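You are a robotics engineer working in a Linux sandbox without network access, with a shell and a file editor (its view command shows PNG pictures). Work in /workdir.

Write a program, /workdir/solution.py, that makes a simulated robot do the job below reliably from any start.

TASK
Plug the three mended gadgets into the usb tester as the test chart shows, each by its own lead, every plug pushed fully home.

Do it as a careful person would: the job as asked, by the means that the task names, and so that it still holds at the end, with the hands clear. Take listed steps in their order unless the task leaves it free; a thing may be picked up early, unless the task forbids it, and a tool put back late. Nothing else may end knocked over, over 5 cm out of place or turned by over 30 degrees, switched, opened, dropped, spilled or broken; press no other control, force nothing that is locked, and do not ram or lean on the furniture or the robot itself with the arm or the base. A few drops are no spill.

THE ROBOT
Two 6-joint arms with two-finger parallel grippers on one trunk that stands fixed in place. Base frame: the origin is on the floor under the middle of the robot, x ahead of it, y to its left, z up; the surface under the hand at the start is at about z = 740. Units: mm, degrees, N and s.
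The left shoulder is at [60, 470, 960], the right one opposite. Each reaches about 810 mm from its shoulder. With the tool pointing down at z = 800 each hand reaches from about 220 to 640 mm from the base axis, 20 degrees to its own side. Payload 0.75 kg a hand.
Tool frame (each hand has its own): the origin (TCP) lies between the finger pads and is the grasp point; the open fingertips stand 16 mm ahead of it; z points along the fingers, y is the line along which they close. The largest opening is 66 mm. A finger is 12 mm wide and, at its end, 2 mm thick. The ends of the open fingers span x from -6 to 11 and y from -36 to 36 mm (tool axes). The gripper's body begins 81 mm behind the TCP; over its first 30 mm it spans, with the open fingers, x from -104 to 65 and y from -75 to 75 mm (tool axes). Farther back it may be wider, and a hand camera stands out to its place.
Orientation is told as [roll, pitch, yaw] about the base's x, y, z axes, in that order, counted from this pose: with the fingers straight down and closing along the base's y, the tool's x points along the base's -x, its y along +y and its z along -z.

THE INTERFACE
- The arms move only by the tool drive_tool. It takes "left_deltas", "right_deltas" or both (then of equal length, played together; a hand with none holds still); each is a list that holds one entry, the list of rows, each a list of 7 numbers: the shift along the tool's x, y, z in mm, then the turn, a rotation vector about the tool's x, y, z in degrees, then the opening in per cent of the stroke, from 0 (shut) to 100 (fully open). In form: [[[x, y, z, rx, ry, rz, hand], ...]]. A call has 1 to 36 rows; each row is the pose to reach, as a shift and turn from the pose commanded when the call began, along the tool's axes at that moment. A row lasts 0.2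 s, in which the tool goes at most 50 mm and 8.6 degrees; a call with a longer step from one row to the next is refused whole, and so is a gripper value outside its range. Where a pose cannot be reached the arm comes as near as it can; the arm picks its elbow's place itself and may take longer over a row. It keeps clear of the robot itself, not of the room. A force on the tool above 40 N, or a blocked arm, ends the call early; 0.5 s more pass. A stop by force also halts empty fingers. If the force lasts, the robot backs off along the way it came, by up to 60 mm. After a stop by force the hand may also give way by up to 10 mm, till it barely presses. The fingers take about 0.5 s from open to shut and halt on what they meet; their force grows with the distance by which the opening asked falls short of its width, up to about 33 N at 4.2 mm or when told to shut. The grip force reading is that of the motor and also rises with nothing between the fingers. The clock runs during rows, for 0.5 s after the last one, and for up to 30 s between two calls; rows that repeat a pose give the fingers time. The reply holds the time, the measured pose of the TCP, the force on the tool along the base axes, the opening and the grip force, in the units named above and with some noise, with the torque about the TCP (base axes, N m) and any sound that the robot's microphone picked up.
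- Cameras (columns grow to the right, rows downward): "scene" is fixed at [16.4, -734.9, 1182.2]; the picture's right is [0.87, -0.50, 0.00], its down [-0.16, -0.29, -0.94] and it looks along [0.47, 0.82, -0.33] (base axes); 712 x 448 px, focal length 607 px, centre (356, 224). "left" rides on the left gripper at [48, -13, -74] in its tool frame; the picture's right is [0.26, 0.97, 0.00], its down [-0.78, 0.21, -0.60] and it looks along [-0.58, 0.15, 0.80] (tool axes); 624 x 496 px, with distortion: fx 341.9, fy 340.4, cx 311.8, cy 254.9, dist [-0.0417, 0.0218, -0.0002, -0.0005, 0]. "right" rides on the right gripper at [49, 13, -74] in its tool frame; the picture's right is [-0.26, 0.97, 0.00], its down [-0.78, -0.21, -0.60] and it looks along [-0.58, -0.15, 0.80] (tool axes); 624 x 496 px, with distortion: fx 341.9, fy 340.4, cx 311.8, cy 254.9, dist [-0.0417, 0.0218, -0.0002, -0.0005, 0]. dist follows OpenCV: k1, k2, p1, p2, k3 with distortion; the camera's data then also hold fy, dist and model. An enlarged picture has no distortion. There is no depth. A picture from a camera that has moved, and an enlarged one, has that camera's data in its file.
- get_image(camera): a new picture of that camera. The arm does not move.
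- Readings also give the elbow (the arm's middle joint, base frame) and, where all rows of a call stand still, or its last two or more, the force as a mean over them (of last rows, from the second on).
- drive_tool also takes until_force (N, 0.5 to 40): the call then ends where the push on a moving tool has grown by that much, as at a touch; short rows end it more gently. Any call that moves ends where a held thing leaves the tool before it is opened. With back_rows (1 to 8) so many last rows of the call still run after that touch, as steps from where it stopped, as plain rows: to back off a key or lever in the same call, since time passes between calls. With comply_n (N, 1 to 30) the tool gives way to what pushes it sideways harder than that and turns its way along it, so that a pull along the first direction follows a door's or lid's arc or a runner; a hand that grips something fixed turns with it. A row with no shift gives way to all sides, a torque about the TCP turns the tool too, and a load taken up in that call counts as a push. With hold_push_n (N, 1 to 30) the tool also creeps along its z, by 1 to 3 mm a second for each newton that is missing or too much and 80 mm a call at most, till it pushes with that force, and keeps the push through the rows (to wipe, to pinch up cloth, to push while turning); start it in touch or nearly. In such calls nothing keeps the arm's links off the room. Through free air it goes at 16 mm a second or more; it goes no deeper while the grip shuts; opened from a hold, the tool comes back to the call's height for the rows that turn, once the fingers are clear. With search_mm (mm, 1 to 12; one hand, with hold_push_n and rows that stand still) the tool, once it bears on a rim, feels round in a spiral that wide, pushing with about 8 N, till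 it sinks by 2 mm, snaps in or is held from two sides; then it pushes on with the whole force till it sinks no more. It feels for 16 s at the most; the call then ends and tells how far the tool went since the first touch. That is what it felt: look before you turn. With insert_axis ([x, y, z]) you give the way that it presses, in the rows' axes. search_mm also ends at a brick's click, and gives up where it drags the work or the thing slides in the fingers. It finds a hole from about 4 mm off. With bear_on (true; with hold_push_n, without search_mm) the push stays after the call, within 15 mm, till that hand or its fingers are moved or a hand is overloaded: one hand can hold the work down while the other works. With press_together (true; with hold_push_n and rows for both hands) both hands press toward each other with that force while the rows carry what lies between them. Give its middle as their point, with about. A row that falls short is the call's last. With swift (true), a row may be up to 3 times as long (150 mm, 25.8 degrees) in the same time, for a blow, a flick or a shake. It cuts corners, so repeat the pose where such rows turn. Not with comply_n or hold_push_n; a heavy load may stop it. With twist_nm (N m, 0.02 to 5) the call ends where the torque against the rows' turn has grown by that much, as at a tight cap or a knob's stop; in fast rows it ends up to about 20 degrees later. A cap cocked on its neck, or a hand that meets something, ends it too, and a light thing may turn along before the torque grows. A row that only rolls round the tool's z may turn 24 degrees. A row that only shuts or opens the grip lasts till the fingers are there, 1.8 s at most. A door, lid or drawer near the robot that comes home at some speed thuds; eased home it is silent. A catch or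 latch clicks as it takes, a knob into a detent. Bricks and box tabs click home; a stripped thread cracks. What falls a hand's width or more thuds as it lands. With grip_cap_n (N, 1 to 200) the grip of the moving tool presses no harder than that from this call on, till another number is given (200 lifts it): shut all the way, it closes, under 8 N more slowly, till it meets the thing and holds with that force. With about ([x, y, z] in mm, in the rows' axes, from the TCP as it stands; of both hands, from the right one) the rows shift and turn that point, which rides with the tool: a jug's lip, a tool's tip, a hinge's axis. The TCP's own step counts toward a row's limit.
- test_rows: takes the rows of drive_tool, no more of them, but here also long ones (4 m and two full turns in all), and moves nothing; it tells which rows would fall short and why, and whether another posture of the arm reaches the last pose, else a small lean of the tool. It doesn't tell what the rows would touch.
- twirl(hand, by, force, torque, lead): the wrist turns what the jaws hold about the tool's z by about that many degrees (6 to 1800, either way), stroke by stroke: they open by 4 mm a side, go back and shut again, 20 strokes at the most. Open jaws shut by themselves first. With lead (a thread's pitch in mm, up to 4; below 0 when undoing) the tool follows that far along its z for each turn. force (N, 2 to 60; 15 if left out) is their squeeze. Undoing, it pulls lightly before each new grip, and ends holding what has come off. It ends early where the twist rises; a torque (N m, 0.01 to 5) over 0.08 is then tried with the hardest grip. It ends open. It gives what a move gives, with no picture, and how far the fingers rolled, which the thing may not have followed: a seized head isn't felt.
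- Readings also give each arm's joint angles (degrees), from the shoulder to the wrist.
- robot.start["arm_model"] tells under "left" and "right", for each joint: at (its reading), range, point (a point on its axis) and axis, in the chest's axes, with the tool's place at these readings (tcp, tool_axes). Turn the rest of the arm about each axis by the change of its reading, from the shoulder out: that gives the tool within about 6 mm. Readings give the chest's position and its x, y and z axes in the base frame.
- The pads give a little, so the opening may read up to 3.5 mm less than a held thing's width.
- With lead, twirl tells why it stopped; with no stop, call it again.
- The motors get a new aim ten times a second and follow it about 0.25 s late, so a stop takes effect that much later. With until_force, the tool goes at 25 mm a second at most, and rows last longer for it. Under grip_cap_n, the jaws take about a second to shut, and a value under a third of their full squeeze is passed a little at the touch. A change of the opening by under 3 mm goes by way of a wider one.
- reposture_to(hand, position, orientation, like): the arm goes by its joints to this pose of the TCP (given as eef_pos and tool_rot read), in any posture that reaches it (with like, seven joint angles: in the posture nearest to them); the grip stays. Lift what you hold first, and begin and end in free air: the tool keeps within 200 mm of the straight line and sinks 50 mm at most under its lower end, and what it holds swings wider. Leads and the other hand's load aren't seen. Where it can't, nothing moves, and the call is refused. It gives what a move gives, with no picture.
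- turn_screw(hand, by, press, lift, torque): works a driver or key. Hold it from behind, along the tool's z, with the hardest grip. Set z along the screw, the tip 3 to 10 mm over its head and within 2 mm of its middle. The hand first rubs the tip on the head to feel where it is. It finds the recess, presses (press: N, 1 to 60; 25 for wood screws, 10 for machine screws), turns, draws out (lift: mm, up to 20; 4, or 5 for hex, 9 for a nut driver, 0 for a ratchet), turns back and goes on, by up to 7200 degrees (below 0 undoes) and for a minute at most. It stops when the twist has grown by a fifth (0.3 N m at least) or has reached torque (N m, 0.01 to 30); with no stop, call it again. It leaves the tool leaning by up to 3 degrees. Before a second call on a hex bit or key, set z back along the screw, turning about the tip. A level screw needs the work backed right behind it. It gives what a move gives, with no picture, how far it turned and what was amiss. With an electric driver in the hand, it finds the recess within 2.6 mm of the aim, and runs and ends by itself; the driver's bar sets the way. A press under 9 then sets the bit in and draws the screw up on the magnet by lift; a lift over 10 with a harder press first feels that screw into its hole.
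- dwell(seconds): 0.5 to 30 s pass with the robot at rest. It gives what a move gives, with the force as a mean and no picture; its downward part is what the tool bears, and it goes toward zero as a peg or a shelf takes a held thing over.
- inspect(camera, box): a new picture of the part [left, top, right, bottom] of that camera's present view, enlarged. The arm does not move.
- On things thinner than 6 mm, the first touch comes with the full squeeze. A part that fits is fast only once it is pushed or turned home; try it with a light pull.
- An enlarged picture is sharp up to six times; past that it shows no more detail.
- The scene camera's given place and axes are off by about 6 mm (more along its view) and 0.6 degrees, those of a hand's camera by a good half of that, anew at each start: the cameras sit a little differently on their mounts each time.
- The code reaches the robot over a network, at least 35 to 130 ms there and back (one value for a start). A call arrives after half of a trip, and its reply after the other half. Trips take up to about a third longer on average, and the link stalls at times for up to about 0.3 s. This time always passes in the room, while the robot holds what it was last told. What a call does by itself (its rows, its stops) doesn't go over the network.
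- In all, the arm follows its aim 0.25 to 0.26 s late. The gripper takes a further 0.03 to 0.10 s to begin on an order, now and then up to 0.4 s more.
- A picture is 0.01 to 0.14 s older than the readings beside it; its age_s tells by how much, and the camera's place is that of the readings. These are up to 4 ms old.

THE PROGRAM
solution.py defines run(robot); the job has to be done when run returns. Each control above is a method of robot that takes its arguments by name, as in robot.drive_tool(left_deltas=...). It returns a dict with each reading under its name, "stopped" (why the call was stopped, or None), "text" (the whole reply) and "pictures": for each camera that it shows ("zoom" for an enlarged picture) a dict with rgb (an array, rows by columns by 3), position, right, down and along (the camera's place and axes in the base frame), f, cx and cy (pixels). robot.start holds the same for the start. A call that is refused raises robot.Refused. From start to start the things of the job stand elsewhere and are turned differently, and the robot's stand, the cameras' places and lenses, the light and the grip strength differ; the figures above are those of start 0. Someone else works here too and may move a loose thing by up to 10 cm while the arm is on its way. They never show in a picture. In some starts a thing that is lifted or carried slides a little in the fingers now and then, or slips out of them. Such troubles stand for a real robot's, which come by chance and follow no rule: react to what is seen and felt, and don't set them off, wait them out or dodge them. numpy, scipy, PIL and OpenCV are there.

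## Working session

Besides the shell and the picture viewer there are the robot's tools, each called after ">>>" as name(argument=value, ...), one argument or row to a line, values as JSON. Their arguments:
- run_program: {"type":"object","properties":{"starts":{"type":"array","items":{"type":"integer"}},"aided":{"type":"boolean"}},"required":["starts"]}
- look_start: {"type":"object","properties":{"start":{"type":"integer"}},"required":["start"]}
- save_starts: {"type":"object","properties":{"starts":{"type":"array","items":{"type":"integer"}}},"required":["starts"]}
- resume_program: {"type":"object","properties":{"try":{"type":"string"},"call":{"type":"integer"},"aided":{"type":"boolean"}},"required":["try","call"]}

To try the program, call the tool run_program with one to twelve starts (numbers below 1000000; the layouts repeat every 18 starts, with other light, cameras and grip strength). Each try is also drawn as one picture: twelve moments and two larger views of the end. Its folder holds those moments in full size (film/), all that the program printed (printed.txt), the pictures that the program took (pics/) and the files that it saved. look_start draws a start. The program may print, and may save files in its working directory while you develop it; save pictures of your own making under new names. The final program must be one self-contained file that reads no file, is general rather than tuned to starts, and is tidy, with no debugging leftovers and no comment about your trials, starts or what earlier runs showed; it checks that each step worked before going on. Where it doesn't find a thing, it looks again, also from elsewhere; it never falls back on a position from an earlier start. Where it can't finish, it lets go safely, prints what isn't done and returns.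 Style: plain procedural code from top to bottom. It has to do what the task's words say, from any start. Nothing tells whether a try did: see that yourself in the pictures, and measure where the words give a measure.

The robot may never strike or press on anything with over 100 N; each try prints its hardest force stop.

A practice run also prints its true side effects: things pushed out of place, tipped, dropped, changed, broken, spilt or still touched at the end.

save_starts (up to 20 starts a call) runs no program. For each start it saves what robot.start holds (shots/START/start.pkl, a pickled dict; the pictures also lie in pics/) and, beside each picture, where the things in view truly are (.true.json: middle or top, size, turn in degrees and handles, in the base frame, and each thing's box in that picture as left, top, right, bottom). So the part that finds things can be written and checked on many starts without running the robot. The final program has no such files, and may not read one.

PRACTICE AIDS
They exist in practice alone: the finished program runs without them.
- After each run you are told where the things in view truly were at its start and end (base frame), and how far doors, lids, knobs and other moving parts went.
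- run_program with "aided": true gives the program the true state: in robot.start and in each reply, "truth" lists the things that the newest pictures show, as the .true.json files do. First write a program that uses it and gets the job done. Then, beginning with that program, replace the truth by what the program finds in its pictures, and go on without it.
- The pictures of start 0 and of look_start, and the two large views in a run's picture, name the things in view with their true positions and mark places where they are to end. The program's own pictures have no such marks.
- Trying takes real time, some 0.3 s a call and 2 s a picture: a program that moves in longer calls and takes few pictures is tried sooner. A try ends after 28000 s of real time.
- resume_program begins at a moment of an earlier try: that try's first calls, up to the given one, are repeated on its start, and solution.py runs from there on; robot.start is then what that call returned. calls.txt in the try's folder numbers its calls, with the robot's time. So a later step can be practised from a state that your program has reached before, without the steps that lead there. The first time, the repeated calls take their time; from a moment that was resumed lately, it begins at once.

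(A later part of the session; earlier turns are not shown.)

View /workdir/v/last042.png

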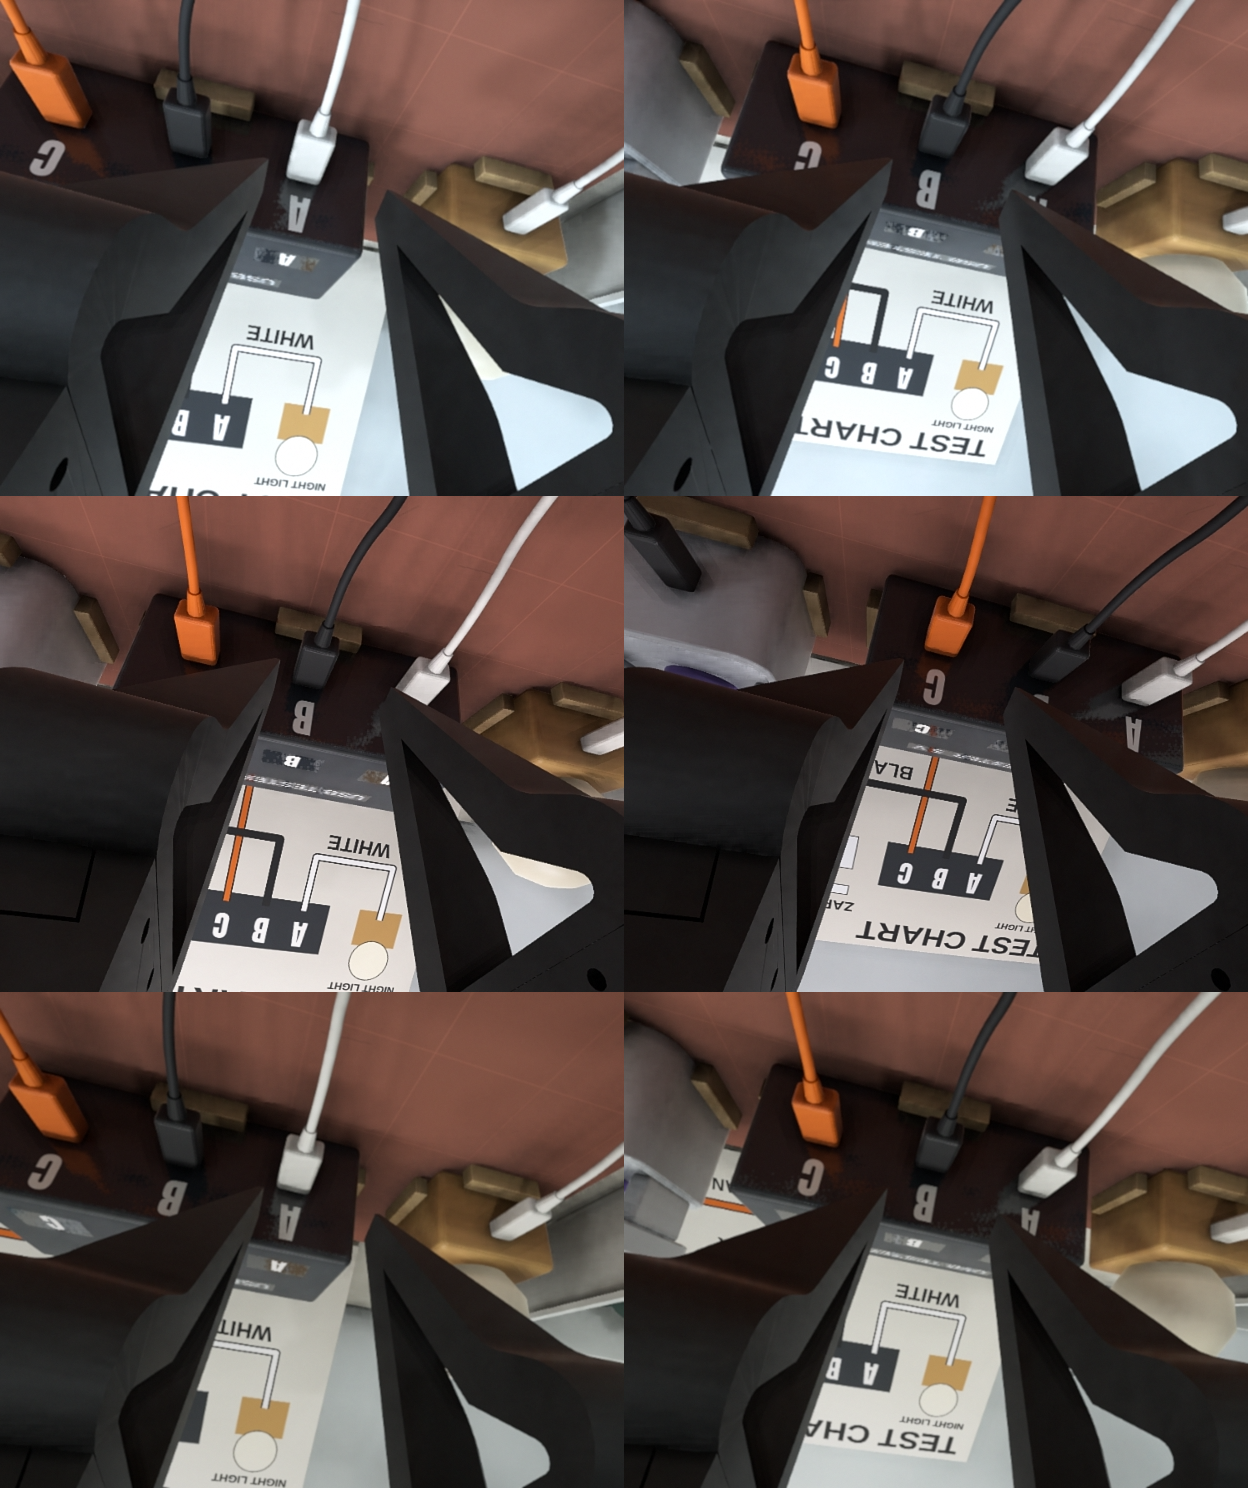

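>>> run_program(
  starts=[204,205,206,207,208,209,70001,123460,314159,555555,777778,999983],
)

```text
start 204: the program ran to its end; ended at 448 s after 225 calls; force stops 0; side effects: none; picture: runs/043_start204/film.png
truly, at the start (base frame, mm): white lead middle [293.0, -38.0, 754.0]; white small plug middle [289.0, 158.0, 757.0], turned 1.0 degrees; white usb plug middle [298.0, -234.0, 757.0], turned -179.0 degrees; orange lead middle [343.0, -67.0, 754.0]; orange usb plug middle [339.0, 145.0, 757.0], turned 1.0 degrees; orange small plug middle [349.0, -277.0, 757.0], turned -179.0 degrees; black lead middle [393.0, -45.0, 754.0]; black usb plug middle [389.0, 151.0, 757.0], turned 1.0 degrees; black round plug middle [398.0, -242.0, 758.0], turned -179.0 degrees; brown work board middle [429.0, -54.0, 752.0], turned -89.0 degrees; pocket bug zapper middle [526.0, -157.0, 804.0], turned -89.0 degrees; usb tester middle [522.0, 10.0, 787.0], turned -89.0 degrees; wooden night light middle [513.0, 176.0, 806.0], turned -89.0 degrees; blue battery pack middle [529.0, -278.0, 778.0], turned -89.0 degrees
truly, at the end (base frame, mm): white lead middle [365.0, 120.0, 769.0]; white small plug middle [465.0, 174.0, 786.0], turned -89.0 degrees; white usb plug middle [469.0, 59.0, 786.0], turned -89.0 degrees; orange lead middle [378.0, -161.0, 767.0]; orange usb plug middle [471.0, -44.0, 786.0], turned -88.0 degrees; orange small plug middle [475.0, -279.0, 786.0], turned -89.0 degrees; black lead middle [378.0, -72.0, 768.0]; black usb plug middle [470.0, 8.0, 786.0], turned -89.0 degrees; black round plug middle [474.0, -158.0, 786.0], turned -89.0 degrees; folded blue shirt middle [391.0, -475.0, 771.0], turned -89.0 degrees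; folded blue shirt middle [390.0, -483.0, 750.0], turned -91.0 degrees; green football shirt middle [502.0, 367.0, 776.0]; white wash tub middle [500.0, 365.0, 775.0], turned -90.0 degrees; blue battery pack middle [531.0, -278.0, 778.0], turned -89.0 degrees; wooden night light middle [516.0, 175.0, 806.0], turned -89.0 degrees; pocket bug zapper middle [528.0, -157.0, 804.0], turned -89.0 degrees
All six plugs are home.

start 205: the program ran to its end; ended at 430 s after 221 calls; force stops 0; side effects: none; picture: runs/043_start205/film.png
truly, at the start (base frame, mm): white lead middle [317.0, -24.0, 754.0]; white small plug middle [321.0, 171.0, 757.0], turned -1.0 degrees; white usb plug middle [313.0, -220.0, 757.0], turned 179.0 degrees; orange lead middle [366.0, -55.0, 754.0]; orange usb plug middle [371.0, 156.0, 757.0], turned -1.0 degrees; orange small plug middle [362.0, -265.0, 757.0], turned 179.0 degrees; black lead middle [416.0, -36.0, 754.0]; black usb plug middle [421.0, 160.0, 757.0], turned -1.0 degrees; black round plug middle [413.0, -233.0, 758.0], turned 179.0 degrees; pocket bug zapper middle [545.0, -154.0, 804.0], turned -91.0 degrees; brown work board middle [452.0, -47.0, 752.0], turned -91.0 degrees; usb tester middle [548.0, 13.0, 787.0], turned -91.0 degrees; wooden night light middle [546.0, 179.0, 806.0], turned -91.0 degrees; blue battery pack middle [542.0, -275.0, 778.0], turned -91.0 degrees
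truly, at the end (base frame, mm): white lead middle [396.0, 130.0, 768.0]; white small plug middle [498.0, 179.0, 786.0], turned -91.0 degrees; white usb plug middle [496.0, 65.0, 786.0], turned -91.0 degrees; orange lead middle [397.0, -151.0, 767.0]; orange usb plug middle [495.0, -38.0, 786.0], turned -91.0 degrees; orange small plug middle [488.0, -273.0, 786.0], turned -91.0 degrees; black lead middle [400.0, -63.0, 768.0]; black usb plug middle [495.0, 13.0, 786.0], turned -91.0 degrees; black round plug middle [492.0, -152.0, 786.0], turned -91.0 degrees; folded blue shirt middle [391.0, -475.0, 771.0], turned -89.0 degrees; folded blue shirt middle [390.0, -483.0, 750.0], turned -91.0 degrees; green football shirt middle [502.0, 367.0, 776.0]; white wash tub middle [500.0, 365.0, 775.0], turned -90.0 degrees; blue battery pack middle [544.0, -275.0, 778.0], turned -91.0 degrees; wooden night light middle [548.0, 179.0, 806.0], turned -91.0 degrees; pocket bug zapper middle [547.0, -153.0, 804.0], turned -91.0 degrees
All six plugs are home.

start 206: the program ran to its end; ended at 469 s after 236 calls; force stops 0; side effects: none; picture: runs/043_start206/film.png
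truly, at the start (base frame, mm): white lead middle [305.0, -29.0, 754.0]; white small plug middle [312.0, 166.0, 757.0], turned -2.0 degrees; white usb plug middle [299.0, -225.0, 757.0], turned 178.0 degrees; orange lead middle [354.0, -61.0, 754.0]; orange usb plug middle [362.0, 151.0, 757.0], turned -2.0 degrees; orange small plug middle [347.0, -271.0, 757.0], turned 178.0 degrees; black lead middle [404.0, -42.0, 754.0]; black usb plug middle [412.0, 154.0, 757.0], turned -2.0 degrees; black round plug middle [398.0, -239.0, 758.0], turned 178.0 degrees; usb tester middle [537.0, 5.0, 787.0], turned -92.0 degrees; wooden night light middle [538.0, 171.0, 806.0], turned -92.0 degrees; brown work board middle [440.0, -53.0, 752.0], turned -92.0 degrees; pocket bug zapper middle [531.0, -162.0, 804.0], turned -92.0 degrees; blue battery pack middle [527.0, -283.0, 778.0], turned -92.0 degrees; folded blue shirt middle [391.0, -475.0, 771.0], turned -89.0 degrees; folded blue shirt middle [390.0, -483.0, 750.0], turned -91.0 degrees
truly, at the end (base frame, mm): white lead middle [386.0, 125.0, 768.0]; white small plug middle [489.0, 172.0, 785.0], turned -93.0 degrees; white usb plug middle [486.0, 58.0, 786.0], turned -92.0 degrees; orange lead middle [383.0, -157.0, 767.0]; orange usb plug middle [483.0, -45.0, 786.0], turned -91.0 degrees; orange small plug middle [473.0, -280.0, 786.0], turned -92.0 degrees; black lead middle [389.0, -65.0, 768.0]; black usb plug middle [484.0, 6.0, 786.0], turned -92.0 degrees; black round plug middle [479.0, -159.0, 786.0], turned -92.0 degrees; folded blue shirt middle [391.0, -475.0, 771.0], turned -89.0 degrees; folded blue shirt middle [390.0, -483.0, 750.0], turned -91.0 degrees; green football shirt middle [502.0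, 367.0, 776.0]; white wash tub middle [500.0, 365.0, 775.0], turned -90.0 degrees; blue battery pack middle [529.0, -283.0, 778.0], turned -92.0 degrees; pocket bug zapper middle [533.0, -161.0, 804.0], turned -92.0 degrees; wooden night light middle [540.0, 171.0, 806.0], turned -92.0 degrees
All six plugs are home.

start 207: the program ran to its end; ended at 489 s after 227 calls; force stops 0; side effects: none; picture: runs/043_start207/film.png
truly, at the start (base frame, mm): white lead middle [265.0, -133.0, 754.0]; white small plug middle [270.0, 62.0, 757.0], turned -1.0 degrees; white usb plug middle [261.0, -329.0, 757.0], turned 179.0 degrees; orange lead middle [314.0, -164.0, 754.0]; orange usb plug middle [319.0, 47.0, 757.0], turned -1.0 degrees; orange small plug middle [310.0, -374.0, 757.0], turned 179.0 degrees; black lead middle [364.0, -145.0, 754.0]; black usb plug middle [369.0, 51.0, 757.0], turned -1.0 degrees; black round plug middle [360.0, -342.0, 758.0], turned 179.0 degrees; wooden night light middle [495.0, 70.0, 806.0], turned -91.0 degrees; usb tester middle [496.0, -96.0, 787.0], turned -91.0 degrees; brown work board middle [400.0, -156.0, 752.0], turned -91.0 degrees; blue battery pack middle [490.0, -384.0, 778.0], turned -91.0 degrees; pocket bug zapper middle [492.0, -263.0, 804.0], turned -91.0 degrees; green football shirt middle [452.0, 267.0, 776.0]; white wash tub middle [450.0, 265.0, 775.0], turned -90.0 degrees
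truly, at the end (base frame, mm): white lead middle [345.0, 23.0, 768.0]; white small plug middle [447.0, 71.0, 786.0], turned -91.0 degrees; white usb plug middle [446.0, -41.0, 786.0], turned -92.0 degrees; orange lead middle [345.0, -256.0, 768.0]; orange usb plug middle [442.0, -145.0, 786.0], turned -92.0 degrees; orange small plug middle [436.0, -382.0, 786.0], turned -91.0 degrees; black lead middle [347.0, -175.0, 767.0]; black usb plug middle [444.0, -94.0, 786.0], turned -92.0 degrees; black round plug middle [440.0, -261.0, 786.0], turned -91.0 degrees; green football shirt middle [452.0, 267.0, 776.0]; blue battery pack middle [492.0, -384.0, 778.0], turned -91.0 degrees; folded blue shirt middle [341.0, -575.0, 771.0], turned -89.0 degrees; pocket bug zapper middle [495.0, -262.0, 804.0], turned -91.0 degrees; white wash tub middle [450.0, 265.0, 775.0], turned -90.0 degrees; folded blue shirt middle [340.0, -583.0, 750.0], turned -91.0 degrees; brown work board middle [402.0, -156.0, 752.0], turned -91.0 degrees
All six plugs are home.

start 208: the program ran to its end; ended at 459 s after 223 calls; force stops 0; side effects: none; picture: runs/043_start208/film.png
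truly, at the start (base frame, mm): white lead middle [342.0, -31.0, 754.0]; white small plug middle [343.0, 165.0, 757.0], turned 0.0 degrees; white usb plug middle [341.0, -227.0, 757.0], turned 180.0 degrees; orange lead middle [391.0, -61.0, 754.0]; orange usb plug middle [393.0, 151.0, 757.0], turned 0.0 degrees; orange small plug middle [391.0, -271.0, 757.0], turned 180.0 degrees; black lead middle [441.0, -41.0, 754.0]; black usb plug middle [443.0, 155.0, 757.0], turned 0.0 degrees; black round plug middle [441.0, -238.0, 758.0], turned 180.0 degrees; pocket bug zapper middle [571.0, -157.0, 804.0], turned -90.0 degrees; blue battery pack middle [571.0, -278.0, 778.0], turned -90.0 degrees; brown work board middle [477.0, -51.0, 752.0], turned -90.0 degrees; folded blue shirt middle [441.0, -475.0, 771.0], turned -89.0 degrees; folded blue shirt middle [440.0, -483.0, 750.0], turned -91.0 degrees; usb tester middle [572.0, 10.0, 787.0], turned -90.0 degrees; wooden night light middle [568.0, 176.0, 806.0], turned -90.0 degrees
truly, at the end (base frame, mm): white lead middle [418.0, 124.0, 769.0]; white small plug middle [519.0, 176.0, 786.0], turned -90.0 degrees; white usb plug middle [520.0, 61.0, 786.0], turned -90.0 degrees; orange lead middle [424.0, -153.0, 767.0]; orange usb plug middle [519.0, -42.0, 786.0], turned -90.0 degrees; orange small plug middle [517.0, -277.0, 785.0], turned -91.0 degrees; black lead middle [423.0, -72.0, 767.0]; black usb plug middle [519.0, 10.0, 786.0], turned -91.0 degrees; black round plug middle [519.0, -156.0, 786.0], turned -90.0 degrees; folded blue shirt middle [441.0, -475.0, 771.0], turned -89.0 degrees; folded blue shirt middle [440.0, -483.0, 750.0], turned -91.0 degrees; green football shirt middle [552.0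, 367.0, 776.0]; white wash tub middle [550.0, 365.0, 775.0], turned -90.0 degrees; blue battery pack middle [573.0, -278.0, 778.0], turned -90.0 degrees; wooden night light middle [570.0, 176.0, 806.0], turned -90.0 degrees; pocket bug zapper middle [573.0, -156.0, 804.0], turned -90.0 degrees
All six plugs are home.

start 209: the program ran to its end; ended at 431 s after 213 calls; force stops 0; side effects: none; picture: runs/043_start209/film.png
truly, at the start (base frame, mm): white lead middle [312.0, -32.0, 754.0]; white small plug middle [304.0, 163.0, 757.0], turned 2.0 degrees; white usb plug middle [319.0, -228.0, 757.0], turned -178.0 degrees; orange lead middle [362.0, -60.0, 754.0]; orange usb plug middle [355.0, 151.0, 757.0], turned 2.0 degrees; orange small plug middle [371.0, -270.0, 757.0], turned -178.0 degrees; black lead middle [411.0, -38.0, 754.0]; black usb plug middle [404.0, 158.0, 757.0], turned 2.0 degrees; black round plug middle [420.0, -235.0, 758.0], turned -178.0 degrees; wooden night light middle [528.0, 185.0, 806.0], turned -88.0 degrees; usb tester middle [540.0, 19.0, 787.0], turned -88.0 degrees; brown work board middle [447.0, -47.0, 752.0], turned -88.0 degrees; green football shirt middle [502.0, 367.0, 776.0]; white wash tub middle [500.0, 365.0, 775.0], turned -90.0 degrees; pocket bug zapper middle [546.0, -148.0, 804.0], turned -88.0 degrees; blue battery pack middle [551.0, -269.0, 778.0], turned -88.0 degrees
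truly, at the end (base frame, mm): white lead middle [381.0, 127.0, 769.0]; white small plug middle [480.0, 182.0, 786.0], turned -88.0 degrees; white usb plug middle [485.0, 68.0, 786.0], turned -88.0 degrees; orange lead middle [399.0, -152.0, 768.0]; orange usb plug middle [490.0, -36.0, 786.0], turned -88.0 degrees; orange small plug middle [497.0, -271.0, 786.0], turned -88.0 degrees; black lead middle [394.0, -71.0, 768.0]; black usb plug middle [487.0, 16.0, 786.0], turned -88.0 degrees; black round plug middle [494.0, -150.0, 786.0], turned -88.0 degrees; folded blue shirt middle [391.0, -475.0, 771.0], turned -89.0 degrees; folded blue shirt middle [390.0, -483.0, 750.0], turned -91.0 degrees; green football shirt middle [502.0, 367.0, 776.0]; white wash tub middle [500.0, 365.0, 775.0], turned -90.0 degrees; blue battery pack middle [553.0, -269.0, 778.0], turned -88.0 degrees; wooden night light middle [531.0, 184.0, 806.0], turned -88.0 degrees; pocket bug zapper middle [548.0, -148.0, 804.0], turned -88.0 degrees
All six plugs are home.

start 70001: the program ran to its end; ended at 444 s after 223 calls; force stops 0; side effects: none; picture: runs/043_start70001/film.png
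truly, at the start (base frame, mm): white lead middle [307.0, -26.0, 754.0]; white small plug middle [304.0, 169.0, 757.0], turned 1.0 degrees; white usb plug middle [310.0, -223.0, 757.0], turned -179.0 degrees; orange lead middle [357.0, -56.0, 754.0]; orange usb plug middle [355.0, 156.0, 757.0], turned 1.0 degrees; orange small plug middle [360.0, -266.0, 757.0], turned -179.0 degrees; black lead middle [406.0, -35.0, 754.0]; black usb plug middle [405.0, 162.0, 757.0], turned 1.0 degrees; black round plug middle [410.0, -232.0, 758.0], turned -179.0 degrees; wooden night light middle [529.0, 185.0, 806.0], turned -89.0 degrees; usb tester middle [536.0, 19.0, 787.0], turned -89.0 degrees; brown work board middle [442.0, -44.0, 752.0], turned -89.0 degrees; pocket bug zapper middle [539.0, -148.0, 804.0], turned -89.0 degrees; blue battery pack middle [540.0, -269.0, 778.0], turned -89.0 degrees; green football shirt middle [502.0, 367.0, 776.0]; white wash tub middle [500.0, 365.0, 775.0], turned -90.0 degrees
truly, at the end (base frame, mm): white lead middle [381.0, 130.0, 769.0]; white small plug middle [481.0, 183.0, 786.0], turned -89.0 degrees; white usb plug middle [484.0, 69.0, 786.0], turned -89.0 degrees; orange lead middle [391.0, -150.0, 767.0]; orange usb plug middle [485.0, -35.0, 786.0], turned -89.0 degrees; orange small plug middle [487.0, -270.0, 786.0], turned -89.0 degrees; black lead middle [392.0, -59.0, 768.0]; black usb plug middle [484.0, 17.0, 786.0], turned -89.0 degrees; black round plug middle [487.0, -148.0, 786.0], turned -90.0 degrees; folded blue shirt middle [391.0, -475.0, 771.0], turned -89.0 degrees; folded blue shirt middle [390.0, -483.0, 750.0], turned -91.0 degrees; green football shirt middle [502.0, 367.0, 776.0]; white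 wash tub middle [500.0, 365.0, 775.0], turned -90.0 degrees; blue battery pack middle [543.0, -269.0, 778.0], turned -89.0 degrees; wooden night light middle [532.0, 184.0, 806.0], turned -89.0 degrees; pocket bug zapper middle [541.0, -148.0, 804.0], turned -90.0 degrees
All six plugs are home.

start 123460: the program ran to its end; ended at 477 s after 236 calls; force stops 0; side effects: none; picture: runs/043_start123460/film.png
truly, at the start (base frame, mm): white lead middle [288.0, -133.0, 754.0]; white small plug middle [289.0, 62.0, 757.0], turned 0.0 degrees; white usb plug middle [288.0, -329.0, 757.0], turned 180.0 degrees; orange lead middle [338.0, -163.0, 754.0]; orange usb plug middle [339.0, 48.0, 757.0], turned 0.0 degrees; orange small plug middle [338.0, -373.0, 757.0], turned 180.0 degrees; black lead middle [387.0, -143.0, 754.0]; black usb plug middle [389.0, 53.0, 757.0], turned 0.0 degrees; black round plug middle [388.0, -340.0, 758.0], turned 180.0 degrees; wooden night light middle [514.0, 74.0, 806.0], turned -90.0 degrees; usb tester middle [519.0, -92.0, 787.0], turned -90.0 degrees; blue battery pack middle [518.0, -380.0, 778.0], turned -90.0 degrees; brown work board middle [423.0, -153.0, 752.0], turned -90.0 degrees; folded blue shirt middle [391.0, -575.0, 771.0], turned -89.0 degrees; pocket bug zapper middle [518.0, -259.0, 804.0], turned -90.0 degrees; folded blue shirt middle [390.0, -583.0, 750.0], turned -91.0 degrees
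truly, at the end (base frame, mm): white lead middle [364.0, 25.0, 767.0]; white small plug middle [465.0, 75.0, 785.0], turned -92.0 degrees; white usb plug middle [467.0, -38.0, 785.0], turned -91.0 degrees; orange lead middle [370.0, -258.0, 767.0]; orange usb plug middle [466.0, -142.0, 786.0], turned -90.0 degrees; orange small plug middle [464.0, -379.0, 786.0], turned -90.0 degrees; black lead middle [370.0, -172.0, 768.0]; black usb plug middle [466.0, -90.0, 785.0], turned -91.0 degrees; black round plug middle [466.0, -258.0, 786.0], turned -90.0 degrees; folded blue shirt middle [391.0, -575.0, 771.0], turned -89.0 degrees; blue battery pack middle [520.0, -379.0, 778.0], turned -90.0 degrees; pocket bug zapper middle [520.0, -258.0, 804.0], turned -90.0 degrees; green football shirt middle [502.0, 267.0, 776.0]; folded blue shirt middle [390.0, -583.0, 750.0], turned -91.0 degrees; white wash tub middle [500.0, 265.0, 775.0], turned -90.0 degrees; brown work board middle [425.0, -153.0, 752.0], turned -90.0 degrees
All six plugs are home.

start 314159: the program ran to its end; ended at 521 s after 262 calls; force stops 0; side effects: none; picture: runs/043_start314159/film.png
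truly, at the start (base frame, mm): white lead middle [348.0, -77.0, 754.0]; white small plug middle [355.0, 118.0, 757.0], turned -2.0 degrees; white usb plug middle [340.0, -273.0, 757.0], turned 178.0 degrees; orange lead middle [396.0, -109.0, 754.0]; orange usb plug middle [404.0, 102.0, 757.0], turned -2.0 degrees; orange small plug middle [389.0, -319.0, 757.0], turned 178.0 degrees; black lead middle [446.0, -91.0, 754.0]; black usb plug middle [454.0, 106.0, 757.0], turned -2.0 degrees; black round plug middle [440.0, -287.0, 758.0], turned 178.0 degrees; blue battery pack middle [568.0, -331.0, 778.0], turned -92.0 degrees; pocket bug zapper middle [573.0, -211.0, 804.0], turned -92.0 degrees; folded blue shirt middle [441.0, -525.0, 771.0], turned -89.0 degrees; brown work board middle [482.0, -102.0, 752.0], turned -92.0 degrees; wooden night light middle [580.0, 122.0, 806.0], turned -92.0 degrees; folded blue shirt middle [440.0, -533.0, 750.0], turned -91.0 degrees; usb tester middle [579.0, -44.0, 787.0], turned -92.0 degrees
truly, at the end (base frame, mm): white lead middle [429.0, 77.0, 769.0]; white small plug middle [531.0, 124.0, 785.0], turned -93.0 degrees; white usb plug middle [529.0, 11.0, 786.0], turned -92.0 degrees; orange lead middle [426.0, -201.0, 768.0]; orange usb plug middle [524.0, -93.0, 786.0], turned -92.0 degrees; orange small plug middle [514.0, -329.0, 786.0], turned -92.0 degrees; black lead middle [428.0, -121.0, 768.0]; black usb plug middle [527.0, -41.0, 786.0], turned -92.0 degrees; black round plug middle [520.0, -208.0, 786.0], turned -92.0 degrees; folded blue shirt middle [441.0, -525.0, 771.0], turned -89.0 degrees; folded blue shirt middle [440.0, -533.0, 750.0], turned -91.0 degrees; green football shirt middle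 [552.0, 317.0, 776.0]; blue battery pack middle [570.0, -331.0, 778.0], turned -92.0 degrees; white wash tub middle [550.0, 315.0, 775.0], turned -90.0 degrees; pocket bug zapper middle [575.0, -210.0, 804.0], turned -92.0 degrees; brown work board middle [483.0, -102.0, 752.0], turned -92.0 degrees
orange lead to port C: the right arm was stopped in row 10 (right hand): the held thing left the tool; the commanded pose is now the measured one
All six plugs are home.

start 555555: the program ran to its end; ended at 447 s after 230 calls; force stops 0; side effects: none; picture: runs/043_start555555/film.png
truly, at the start (base frame, mm): white lead middle [314.0, -31.0, 754.0]; white small plug middle [317.0, 165.0, 757.0], turned -1.0 degrees; white usb plug middle [311.0, -227.0, 757.0], turned 179.0 degrees; orange lead middle [363.0, -61.0, 754.0]; orange usb plug middle [366.0, 150.0, 757.0], turned -1.0 degrees; orange small plug middle [361.0, -271.0, 757.0], turned 179.0 degrees; black lead middle [413.0, -42.0, 754.0]; black usb plug middle [417.0, 155.0, 757.0], turned -1.0 degrees; black round plug middle [411.0, -239.0, 758.0], turned 179.0 degrees; brown work board middle [449.0, -52.0, 752.0], turned -91.0 degrees; usb tester middle [544.0, 8.0, 787.0], turned -91.0 degrees; wooden night light middle [542.0, 174.0, 806.0], turned -91.0 degrees; pocket bug zapper middle [542.0, -159.0, 804.0], turned -91.0 degrees; green football shirt middle [502.0, 367.0, 776.0]; white wash tub middle [500.0, 365.0, 775.0], turned -90.0 degrees; blue battery pack middle [540.0, -280.0, 778.0], turned -91.0 degrees
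truly, at the end (base frame, mm): white lead middle [391.0, 124.0, 768.0]; white small plug middle [493.0, 174.0, 786.0], turned -91.0 degrees; white usb plug middle [493.0, 60.0, 785.0], turned -91.0 degrees; orange lead middle [394.0, -157.0, 767.0]; orange usb plug middle [491.0, -44.0, 786.0], turned -90.0 degrees; orange small plug middle [487.0, -279.0, 786.0], turned -91.0 degrees; black lead middle [396.0, -70.0, 768.0]; black usb plug middle [492.0, 8.0, 786.0], turned -91.0 degrees; black round plug middle [490.0, -158.0, 786.0], turned -91.0 degrees; folded blue shirt middle [391.0, -475.0, 771.0], turned -89.0 degrees; folded blue shirt middle [390.0, -483.0, 750.0], turned -91.0 degrees; green football shirt middle [502.0, 367.0, 776.0]; white wash tub middle [500.0, 365.0, 775.0], turned -90.0 degrees; blue battery pack middle [542.0, -280.0, 778.0], turned -91.0 degrees; wooden night light middle [544.0, 173.0, 806.0], turned -91.0 degrees; pocket bug zapper middle [544.0, -159.0, 804.0], turned -91.0 degrees
All six plugs are home.

start 777778: the program ran to its end; ended at 450 s after 221 calls; force stops 0; side effects: none; picture: runs/043_start777778/film.png
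truly, at the start (base frame, mm): white lead middle [288.0, -133.0, 754.0]; white small plug middle [289.0, 62.0, 757.0], turned 0.0 degrees; white usb plug middle [288.0, -329.0, 757.0], turned 180.0 degrees; orange lead middle [338.0, -163.0, 754.0]; orange usb plug middle [339.0, 48.0, 757.0], turned 0.0 degrees; orange small plug middle [338.0, -373.0, 757.0], turned 180.0 degrees; black lead middle [388.0, -143.0, 754.0]; black usb plug middle [389.0, 53.0, 757.0], turned 0.0 degrees; black round plug middle [388.0, -340.0, 758.0], turned 180.0 degrees; wooden night light middle [514.0, 74.0, 806.0], turned -90.0 degrees; usb tester middle [519.0, -92.0, 787.0], turned -90.0 degrees; brown work board middle [423.0, -153.0, 752.0], turned -90.0 degrees; folded blue shirt middle [391.0, -575.0, 771.0], turned -89.0 degrees; blue battery pack middle [518.0, -380.0, 778.0], turned -90.0 degrees; folded blue shirt middle [390.0, -583.0, 750.0], turned -91.0 degrees; pocket bug zapper middle [518.0, -259.0, 804.0], turned -90.0 degrees
truly, at the end (base frame, mm): white lead middle [365.0, 25.0, 769.0]; white small plug middle [466.0, 74.0, 786.0], turned -90.0 degrees; white usb plug middle [467.0, -38.0, 786.0], turned -90.0 degrees; orange lead middle [370.0, -257.0, 767.0]; orange usb plug middle [466.0, -142.0, 786.0], turned -90.0 degrees; orange small plug middle [464.0, -379.0, 786.0], turned -90.0 degrees; black lead middle [372.0, -170.0, 768.0]; black usb plug middle [466.0, -90.0, 786.0], turned -91.0 degrees; black round plug middle [466.0, -258.0, 786.0], turned -90.0 degrees; blue battery pack middle [520.0, -379.0, 778.0], turned -90.0 degrees; folded blue shirt middle [391.0, -575.0, 771.0], turned -89.0 degrees; green football shirt middle [502.0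, 267.0, 776.0]; pocket bug zapper middle [520.0, -258.0, 804.0], turned -90.0 degrees; white wash tub middle [500.0, 265.0, 775.0], turned -90.0 degrees; folded blue shirt middle [390.0, -583.0, 750.0], turned -91.0 degrees; brown work board middle [425.0, -153.0, 752.0], turned -90.0 degrees
All six plugs are home.

start 999983: the program ran to its end; ended at 466 s after 221 calls; force stops 0; side effects: none; picture: runs/043_start999983/film.png
truly, at the start (base frame, mm): white lead middle [312.0, -32.0, 754.0]; white small plug middle [304.0, 163.0, 757.0], turned 2.0 degrees; white usb plug middle [319.0, -228.0, 757.0], turned -178.0 degrees; orange lead middle [362.0, -60.0, 754.0]; orange usb plug middle [355.0, 151.0, 757.0], turned 2.0 degrees; orange small plug middle [371.0, -270.0, 757.0], turned -178.0 degrees; black lead middle [411.0, -38.0, 754.0]; black usb plug middle [404.0, 158.0, 757.0], turned 2.0 degrees; black round plug middle [420.0, -235.0, 758.0], turned -178.0 degrees; usb tester middle [540.0, 19.0, 787.0], turned -88.0 degrees; wooden night light middle [528.0, 185.0, 806.0], turned -88.0 degrees; brown work board middle [447.0, -47.0, 752.0], turned -88.0 degrees; pocket bug zapper middle [546.0, -148.0, 804.0], turned -88.0 degrees; blue battery pack middle [551.0, -269.0, 778.0], turned -88.0 degrees; green football shirt middle [502.0, 367.0, 776.0]; white wash tub middle [500.0, 365.0, 775.0], turned -90.0 degrees
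truly, at the end (base frame, mm): white lead middle [381.0, 127.0, 769.0]; white small plug middle [480.0, 182.0, 786.0], turned -88.0 degrees; white usb plug middle [486.0, 68.0, 786.0], turned -88.0 degrees; orange lead middle [399.0, -154.0, 767.0]; orange usb plug middle [490.0, -36.0, 786.0], turned -88.0 degrees; orange small plug middle [498.0, -271.0, 786.0], turned -88.0 degrees; black lead middle [398.0, -61.0, 768.0]; black usb plug middle [488.0, 16.0, 786.0], turned -88.0 degrees; black round plug middle [494.0, -150.0, 786.0], turned -88.0 degrees; folded blue shirt middle [391.0, -475.0, 771.0], turned -89.0 degrees; folded blue shirt middle [390.0, -483.0, 750.0], turned -91.0 degrees; white wash tub middle [500.0, 365.0, 775.0], turned -90.0 degrees; blue battery pack middle [553.0, -269.0, 778.0], turned -88.0 degrees; wooden night light middle [531.0, 184.0, 806.0], turned -88.0 degrees; pocket bug zapper middle [549.0, -148.0, 804.0], turned -88.0 degrees; red football shirt middle [668.0, -468.0, 776.0]
All six plugs are home.
```

```bash
cd /workdir && timeout 550 python3 dev/p1.py 043 2>&1 | tail -30; ls runs/043_start123460/pics | grep png | tail -14; cmp solution.py dev/clean_6.py && echo same; grep -nE "open\(|pickle|json|truth|DEV|note\(|import |start [0-9]|trial|earlier" solution.py
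```

```text
460 light x-0.6 z0.0 p-3.7 y-1.5 (0.80) | ort A x-0.5 z0.2 p-2.1 y-0.0 (0.65) | ort B x-0.6 z0.1 p-1.5 y-0.5 (0.53) | ort C x-0.5 z0.0 p-0.4 y-0.4 (0.75) | apper x0.1 z-0.1 p-1.7 y0.3 (0.43) | ttery x0.2 z0.2 p-2.2 y0.1 (0.73)
204 light x0.1 z0.2 p-1.9 y0.1 (0.76) | ort A x-0.6 z0.4 p0.3 y0.2 (0.76) | ort B x-0.1 z0.1 p-1.8 y-0.5 (0.54) | ort C x-0.1 z0.2 p-0.2 y0.4 (0.74) | apper x0.2 z-0.2 p-1.4 y-0.6 (0.45) | ttery x0.4 z0.1 p-1.2 y0.3 (0.70)
205 light x0.1 z-0.0 p-1.6 y0.3 (0.81) | ort A x-0.3 z0.3 p-1.9 y0.1 (0.78) | ort B x-0.2 z0.2 p-1.0 y0.1 (0.53) | ort C x0.1 z0.3 p-1.3 y0.5 (0.75) | apper x0.1 z0.1 p-1.6 y-0.5 (0.47) | ttery x0.5 z0.0 p-1.4 y0.1 (0.79)
206 light x-0.4 z0.2 p-1.8 y-0.5 (0.75) | ort A x-0.2 z0.2 p-1.1 y0.1 (0.77) | ort B x-0.0 z0.2 p-1.3 y-0.1 (0.51) | ort C x-0.0 z0.0 p-0.4 y0.6 (0.76) | apper x0.3 z-0.2 p-1.6 y-0.5 (0.51) | ttery x0.3 z0.2 p-1.7 y-0.1 (0.75)
207 light x0.1 z0.0 p-0.7 y-0.0 (0.79) | ort A x0.5 z0.4 p-2.7 y0.6 (0.70) | ort B x-0.0 z0.2 p-1.4 y-0.2 (0.49) | ort C x-0.5 z0.4 p-1.2 y-0.2 (0.75) | apper x-0.3 z0.1 p-1.4 y-0.0 (0.35) | ttery x0.7 z0.4 p-2.2 y0.5 (0.68)
208 light x0.1 z0.2 p-2.2 y0.1 (0.80) | ort A x-1.0 z0.3 p0.8 y0.1 (0.69) | ort B x-2.7 z-0.1 p2.0 y0.1 (0.58) | ort C x-0.2 z0.4 p-1.2 y0.5 (0.73) | apper x0.0 z0.1 p-1.7 y-0.1 (0.46) | ttery x-0.4 z0.2 p0.9 y-0.6 (0.76)
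209 light x-0.3 z0.1 p-0.6 y0.2 (0.79) | ort A x-0.6 z0.4 p-0.2 y0.1 (0.73) | ort B x-0.5 z0.2 p-1.1 y-0.2 (0.53) | ort C x0.2 z0.4 p-1.3 y0.4 (0.73) | apper x0.1 z-0.2 p-0.9 y-0.4 (0.43) | ttery x-0.2 z0.3 p1.6 y-0.0 (0.78)
159 light x-0.2 z0.1 p-2.5 y-0.5 (0.78) | ort A x0.9 z-0.0 p-0.6 y-0.3 (0.76) | ort B x-0.3 z0.0 p-0.1 y-0.6 (0.57) | ort C x-0.3 z0.1 p-0.5 y-0.1 (0.77) | apper x0.1 z0.1 p-1.5 y-0.4 (0.45) | ttery x-0.1 z0.1 p1.6 y-0.1 (0.75)
555 light x0.1 z0.2 p-2.1 y0.0 (0.78) | ort A x-0.9 z0.2 p-1.2 y0.1 (0.76) | ort B x-0.4 z0.1 p-0.9 y-0.4 (0.52) | ort C x0.3 z-0.2 p-0.6 y0.6 (0.79) | apper x0.3 z-0.1 p-1.1 y-0.3 (0.43) | ttery x0.5 z-0.0 p-1.4 y0.1 (0.78)
001 light x-0.4 z0.1 p-0.6 y0.2 (0.82) | ort A x-0.2 z0.2 p-0.1 y0.4 (0.79) | ort B x0.2 z-0.0 p-1.0 y0.1 (0.58) | ort C x0.1 z0.4 p-2.1 y1.0 (0.71) | apper x-0.0 z-0.2 p-0.8 y-1.1 (0.40) | ttery x0.1 z0.4 p0.6 y-0.1 (0.71)
778 light x-0.1 z0.2 p-2.0 y-0.2 (0.78) | ort A x-0.0 z0.4 p-0.4 y-0.5 (0.69) | ort B x-0.1 z0.2 p-1.1 y-0.1 (0.50) | ort C x-0.6 z0.3 p-0.5 y-0.2 (0.74) | apper x0.1 z-0.1 p-1.0 y0.3 (0.39) | ttery x0.4 z0.2 p-2.2 y0.1 (0.73)
983 light x-0.1 z0.2 p-1.6 y0.2 (0.81) | ort A x-0.3 z0.4 p-1.4 y-0.0 (0.79) | ort B x-0.1 z-0.0 p-0.9 y-0.5 (0.54) | ort C x0.1 z0.4 p-1.7 y0.5 (0.71) | apper x0.0 z-0.2 p-1.0 y-0.9 (0.42) | ttery x0.1 z0.2 p1.2 y-0.1 (0.74)
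232_right.png
235_right.png
236_zoom.png
238_right.png
240_right.png
243_right.png
245_right.png
262_left.png
266_right.png
268_right.png
270_right.png
272_right.png
273_zoom.png
275_right.png
same
7:import cv2
8:import numpy as np
9:from numpy.linalg import inv, norm
10:from scipy.spatial.transform import Rotation
19:DEVICES = {'tester': (62.05, 84.8, 80, 69.5, 2.5, DARK), 'night light': (228.2, 35.1, 70, 45.9, 4, WOOD),
195:    for y, half, depth, height, radius, material in DEVICES.values():
```

View /workdir/runs/043_start314159/film.png

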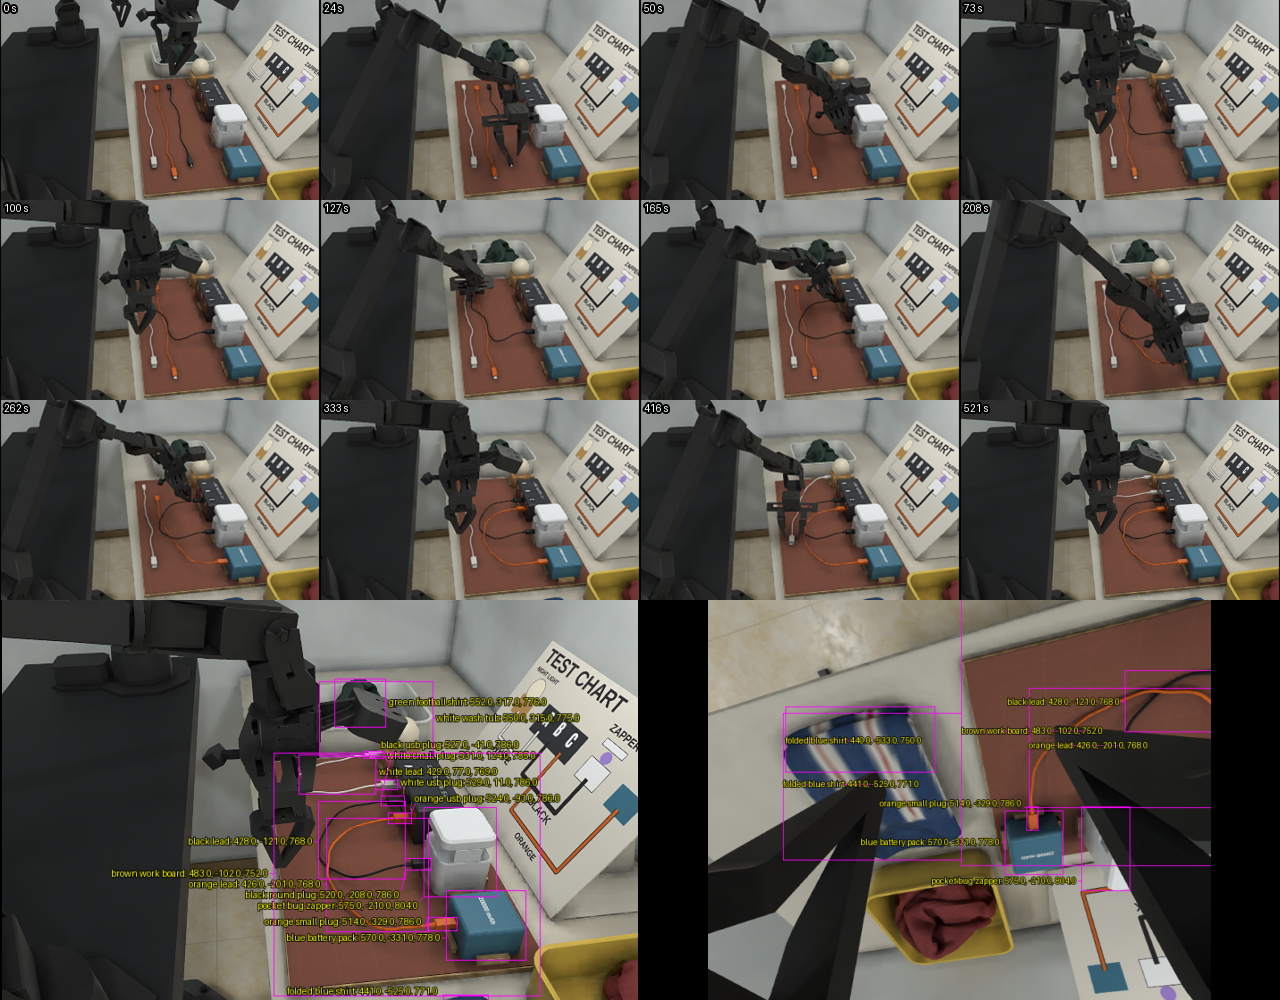

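```bash
cd /workdir && python3 - <<'E'
import glob
from PIL import Image
def last(d): return sorted((f for f in glob.glob(f'runs/043_start{d}/pics/*.png') if 'zoom' not in f),key=lambda f:int(f.split('/')[-1].split('_')[0]))[-6:]
fs=[last(123460)[0],last(777778)[0],last(208)[2],last(208)[3]]
print(fs)
m=Image.new('RGB',(1280,1000))
for i,f in enumerate(fs):
    im=Image.open(f).convert('RGB').crop((170,50,490,300)).resize((640,500),Image.LANCZOS)
    if i>1: im=im.point(lambda v:int(255*(v/255)**0.55))
    m.paste(im,((i%2)*640,(i//2)*500))
m.save('v/last043.png')
E
grep -c -i "snap\|click" runs/043_start123460/calls.txt runs/043_start208/calls.txt; tail -3 runs/043_start208/calls.txt | cut -c1-200
```

```text
['runs/043_start123460/pics/262_left.png', 'runs/043_start777778/pics/247_left.png', 'runs/043_start208/pics/253_left.png', 'runs/043_start208/pics/256_right.png']
runs/043_start123460/calls.txt:0
runs/043_start208/calls.txt:0
221 455.7 s drive_tool
222 455.7 s get_image
223 458.9 s drive_tool
```

View /workdir/v/last043.png

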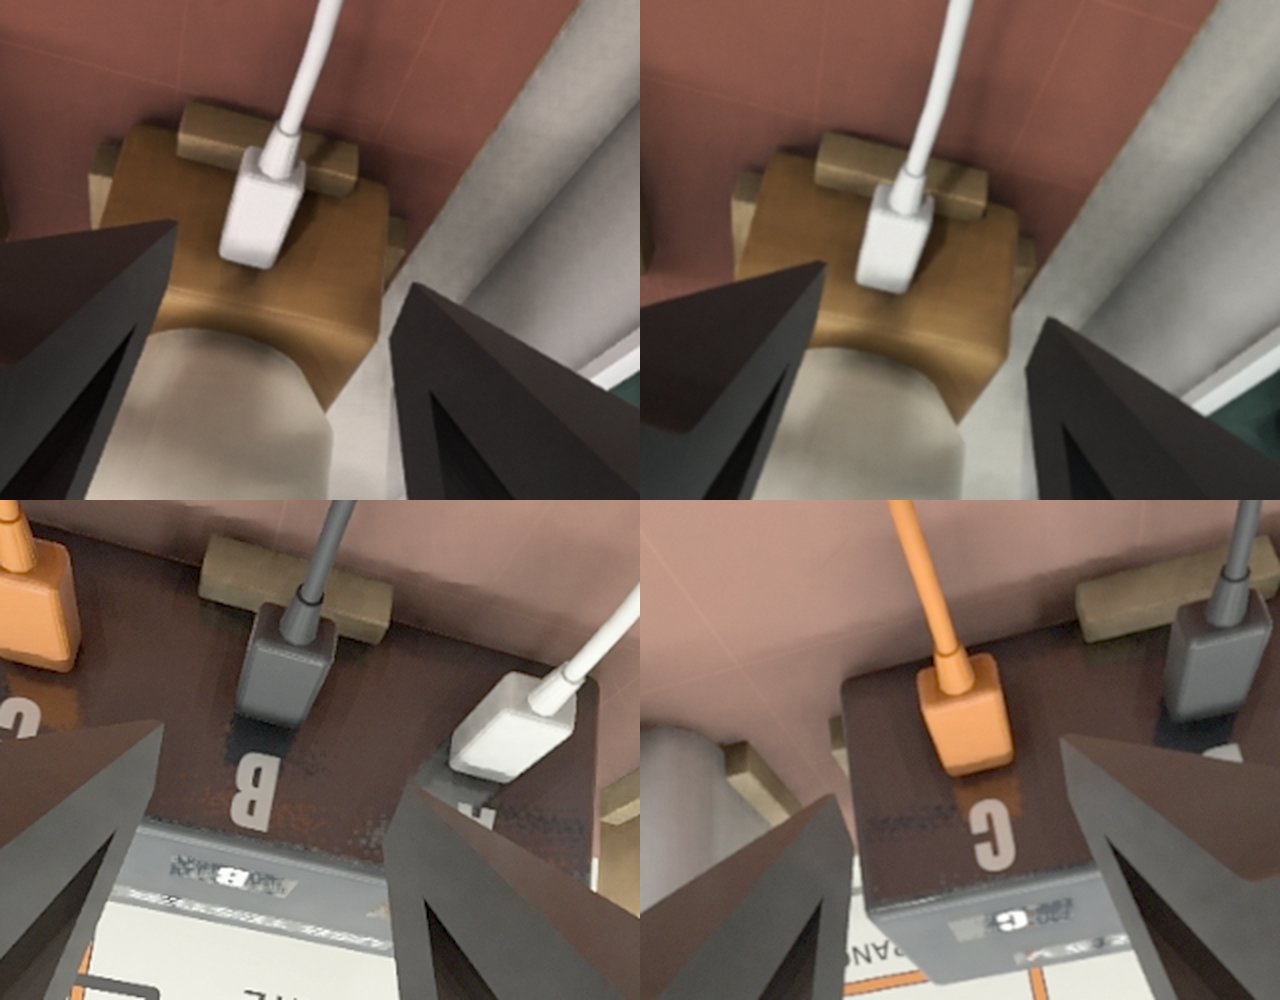

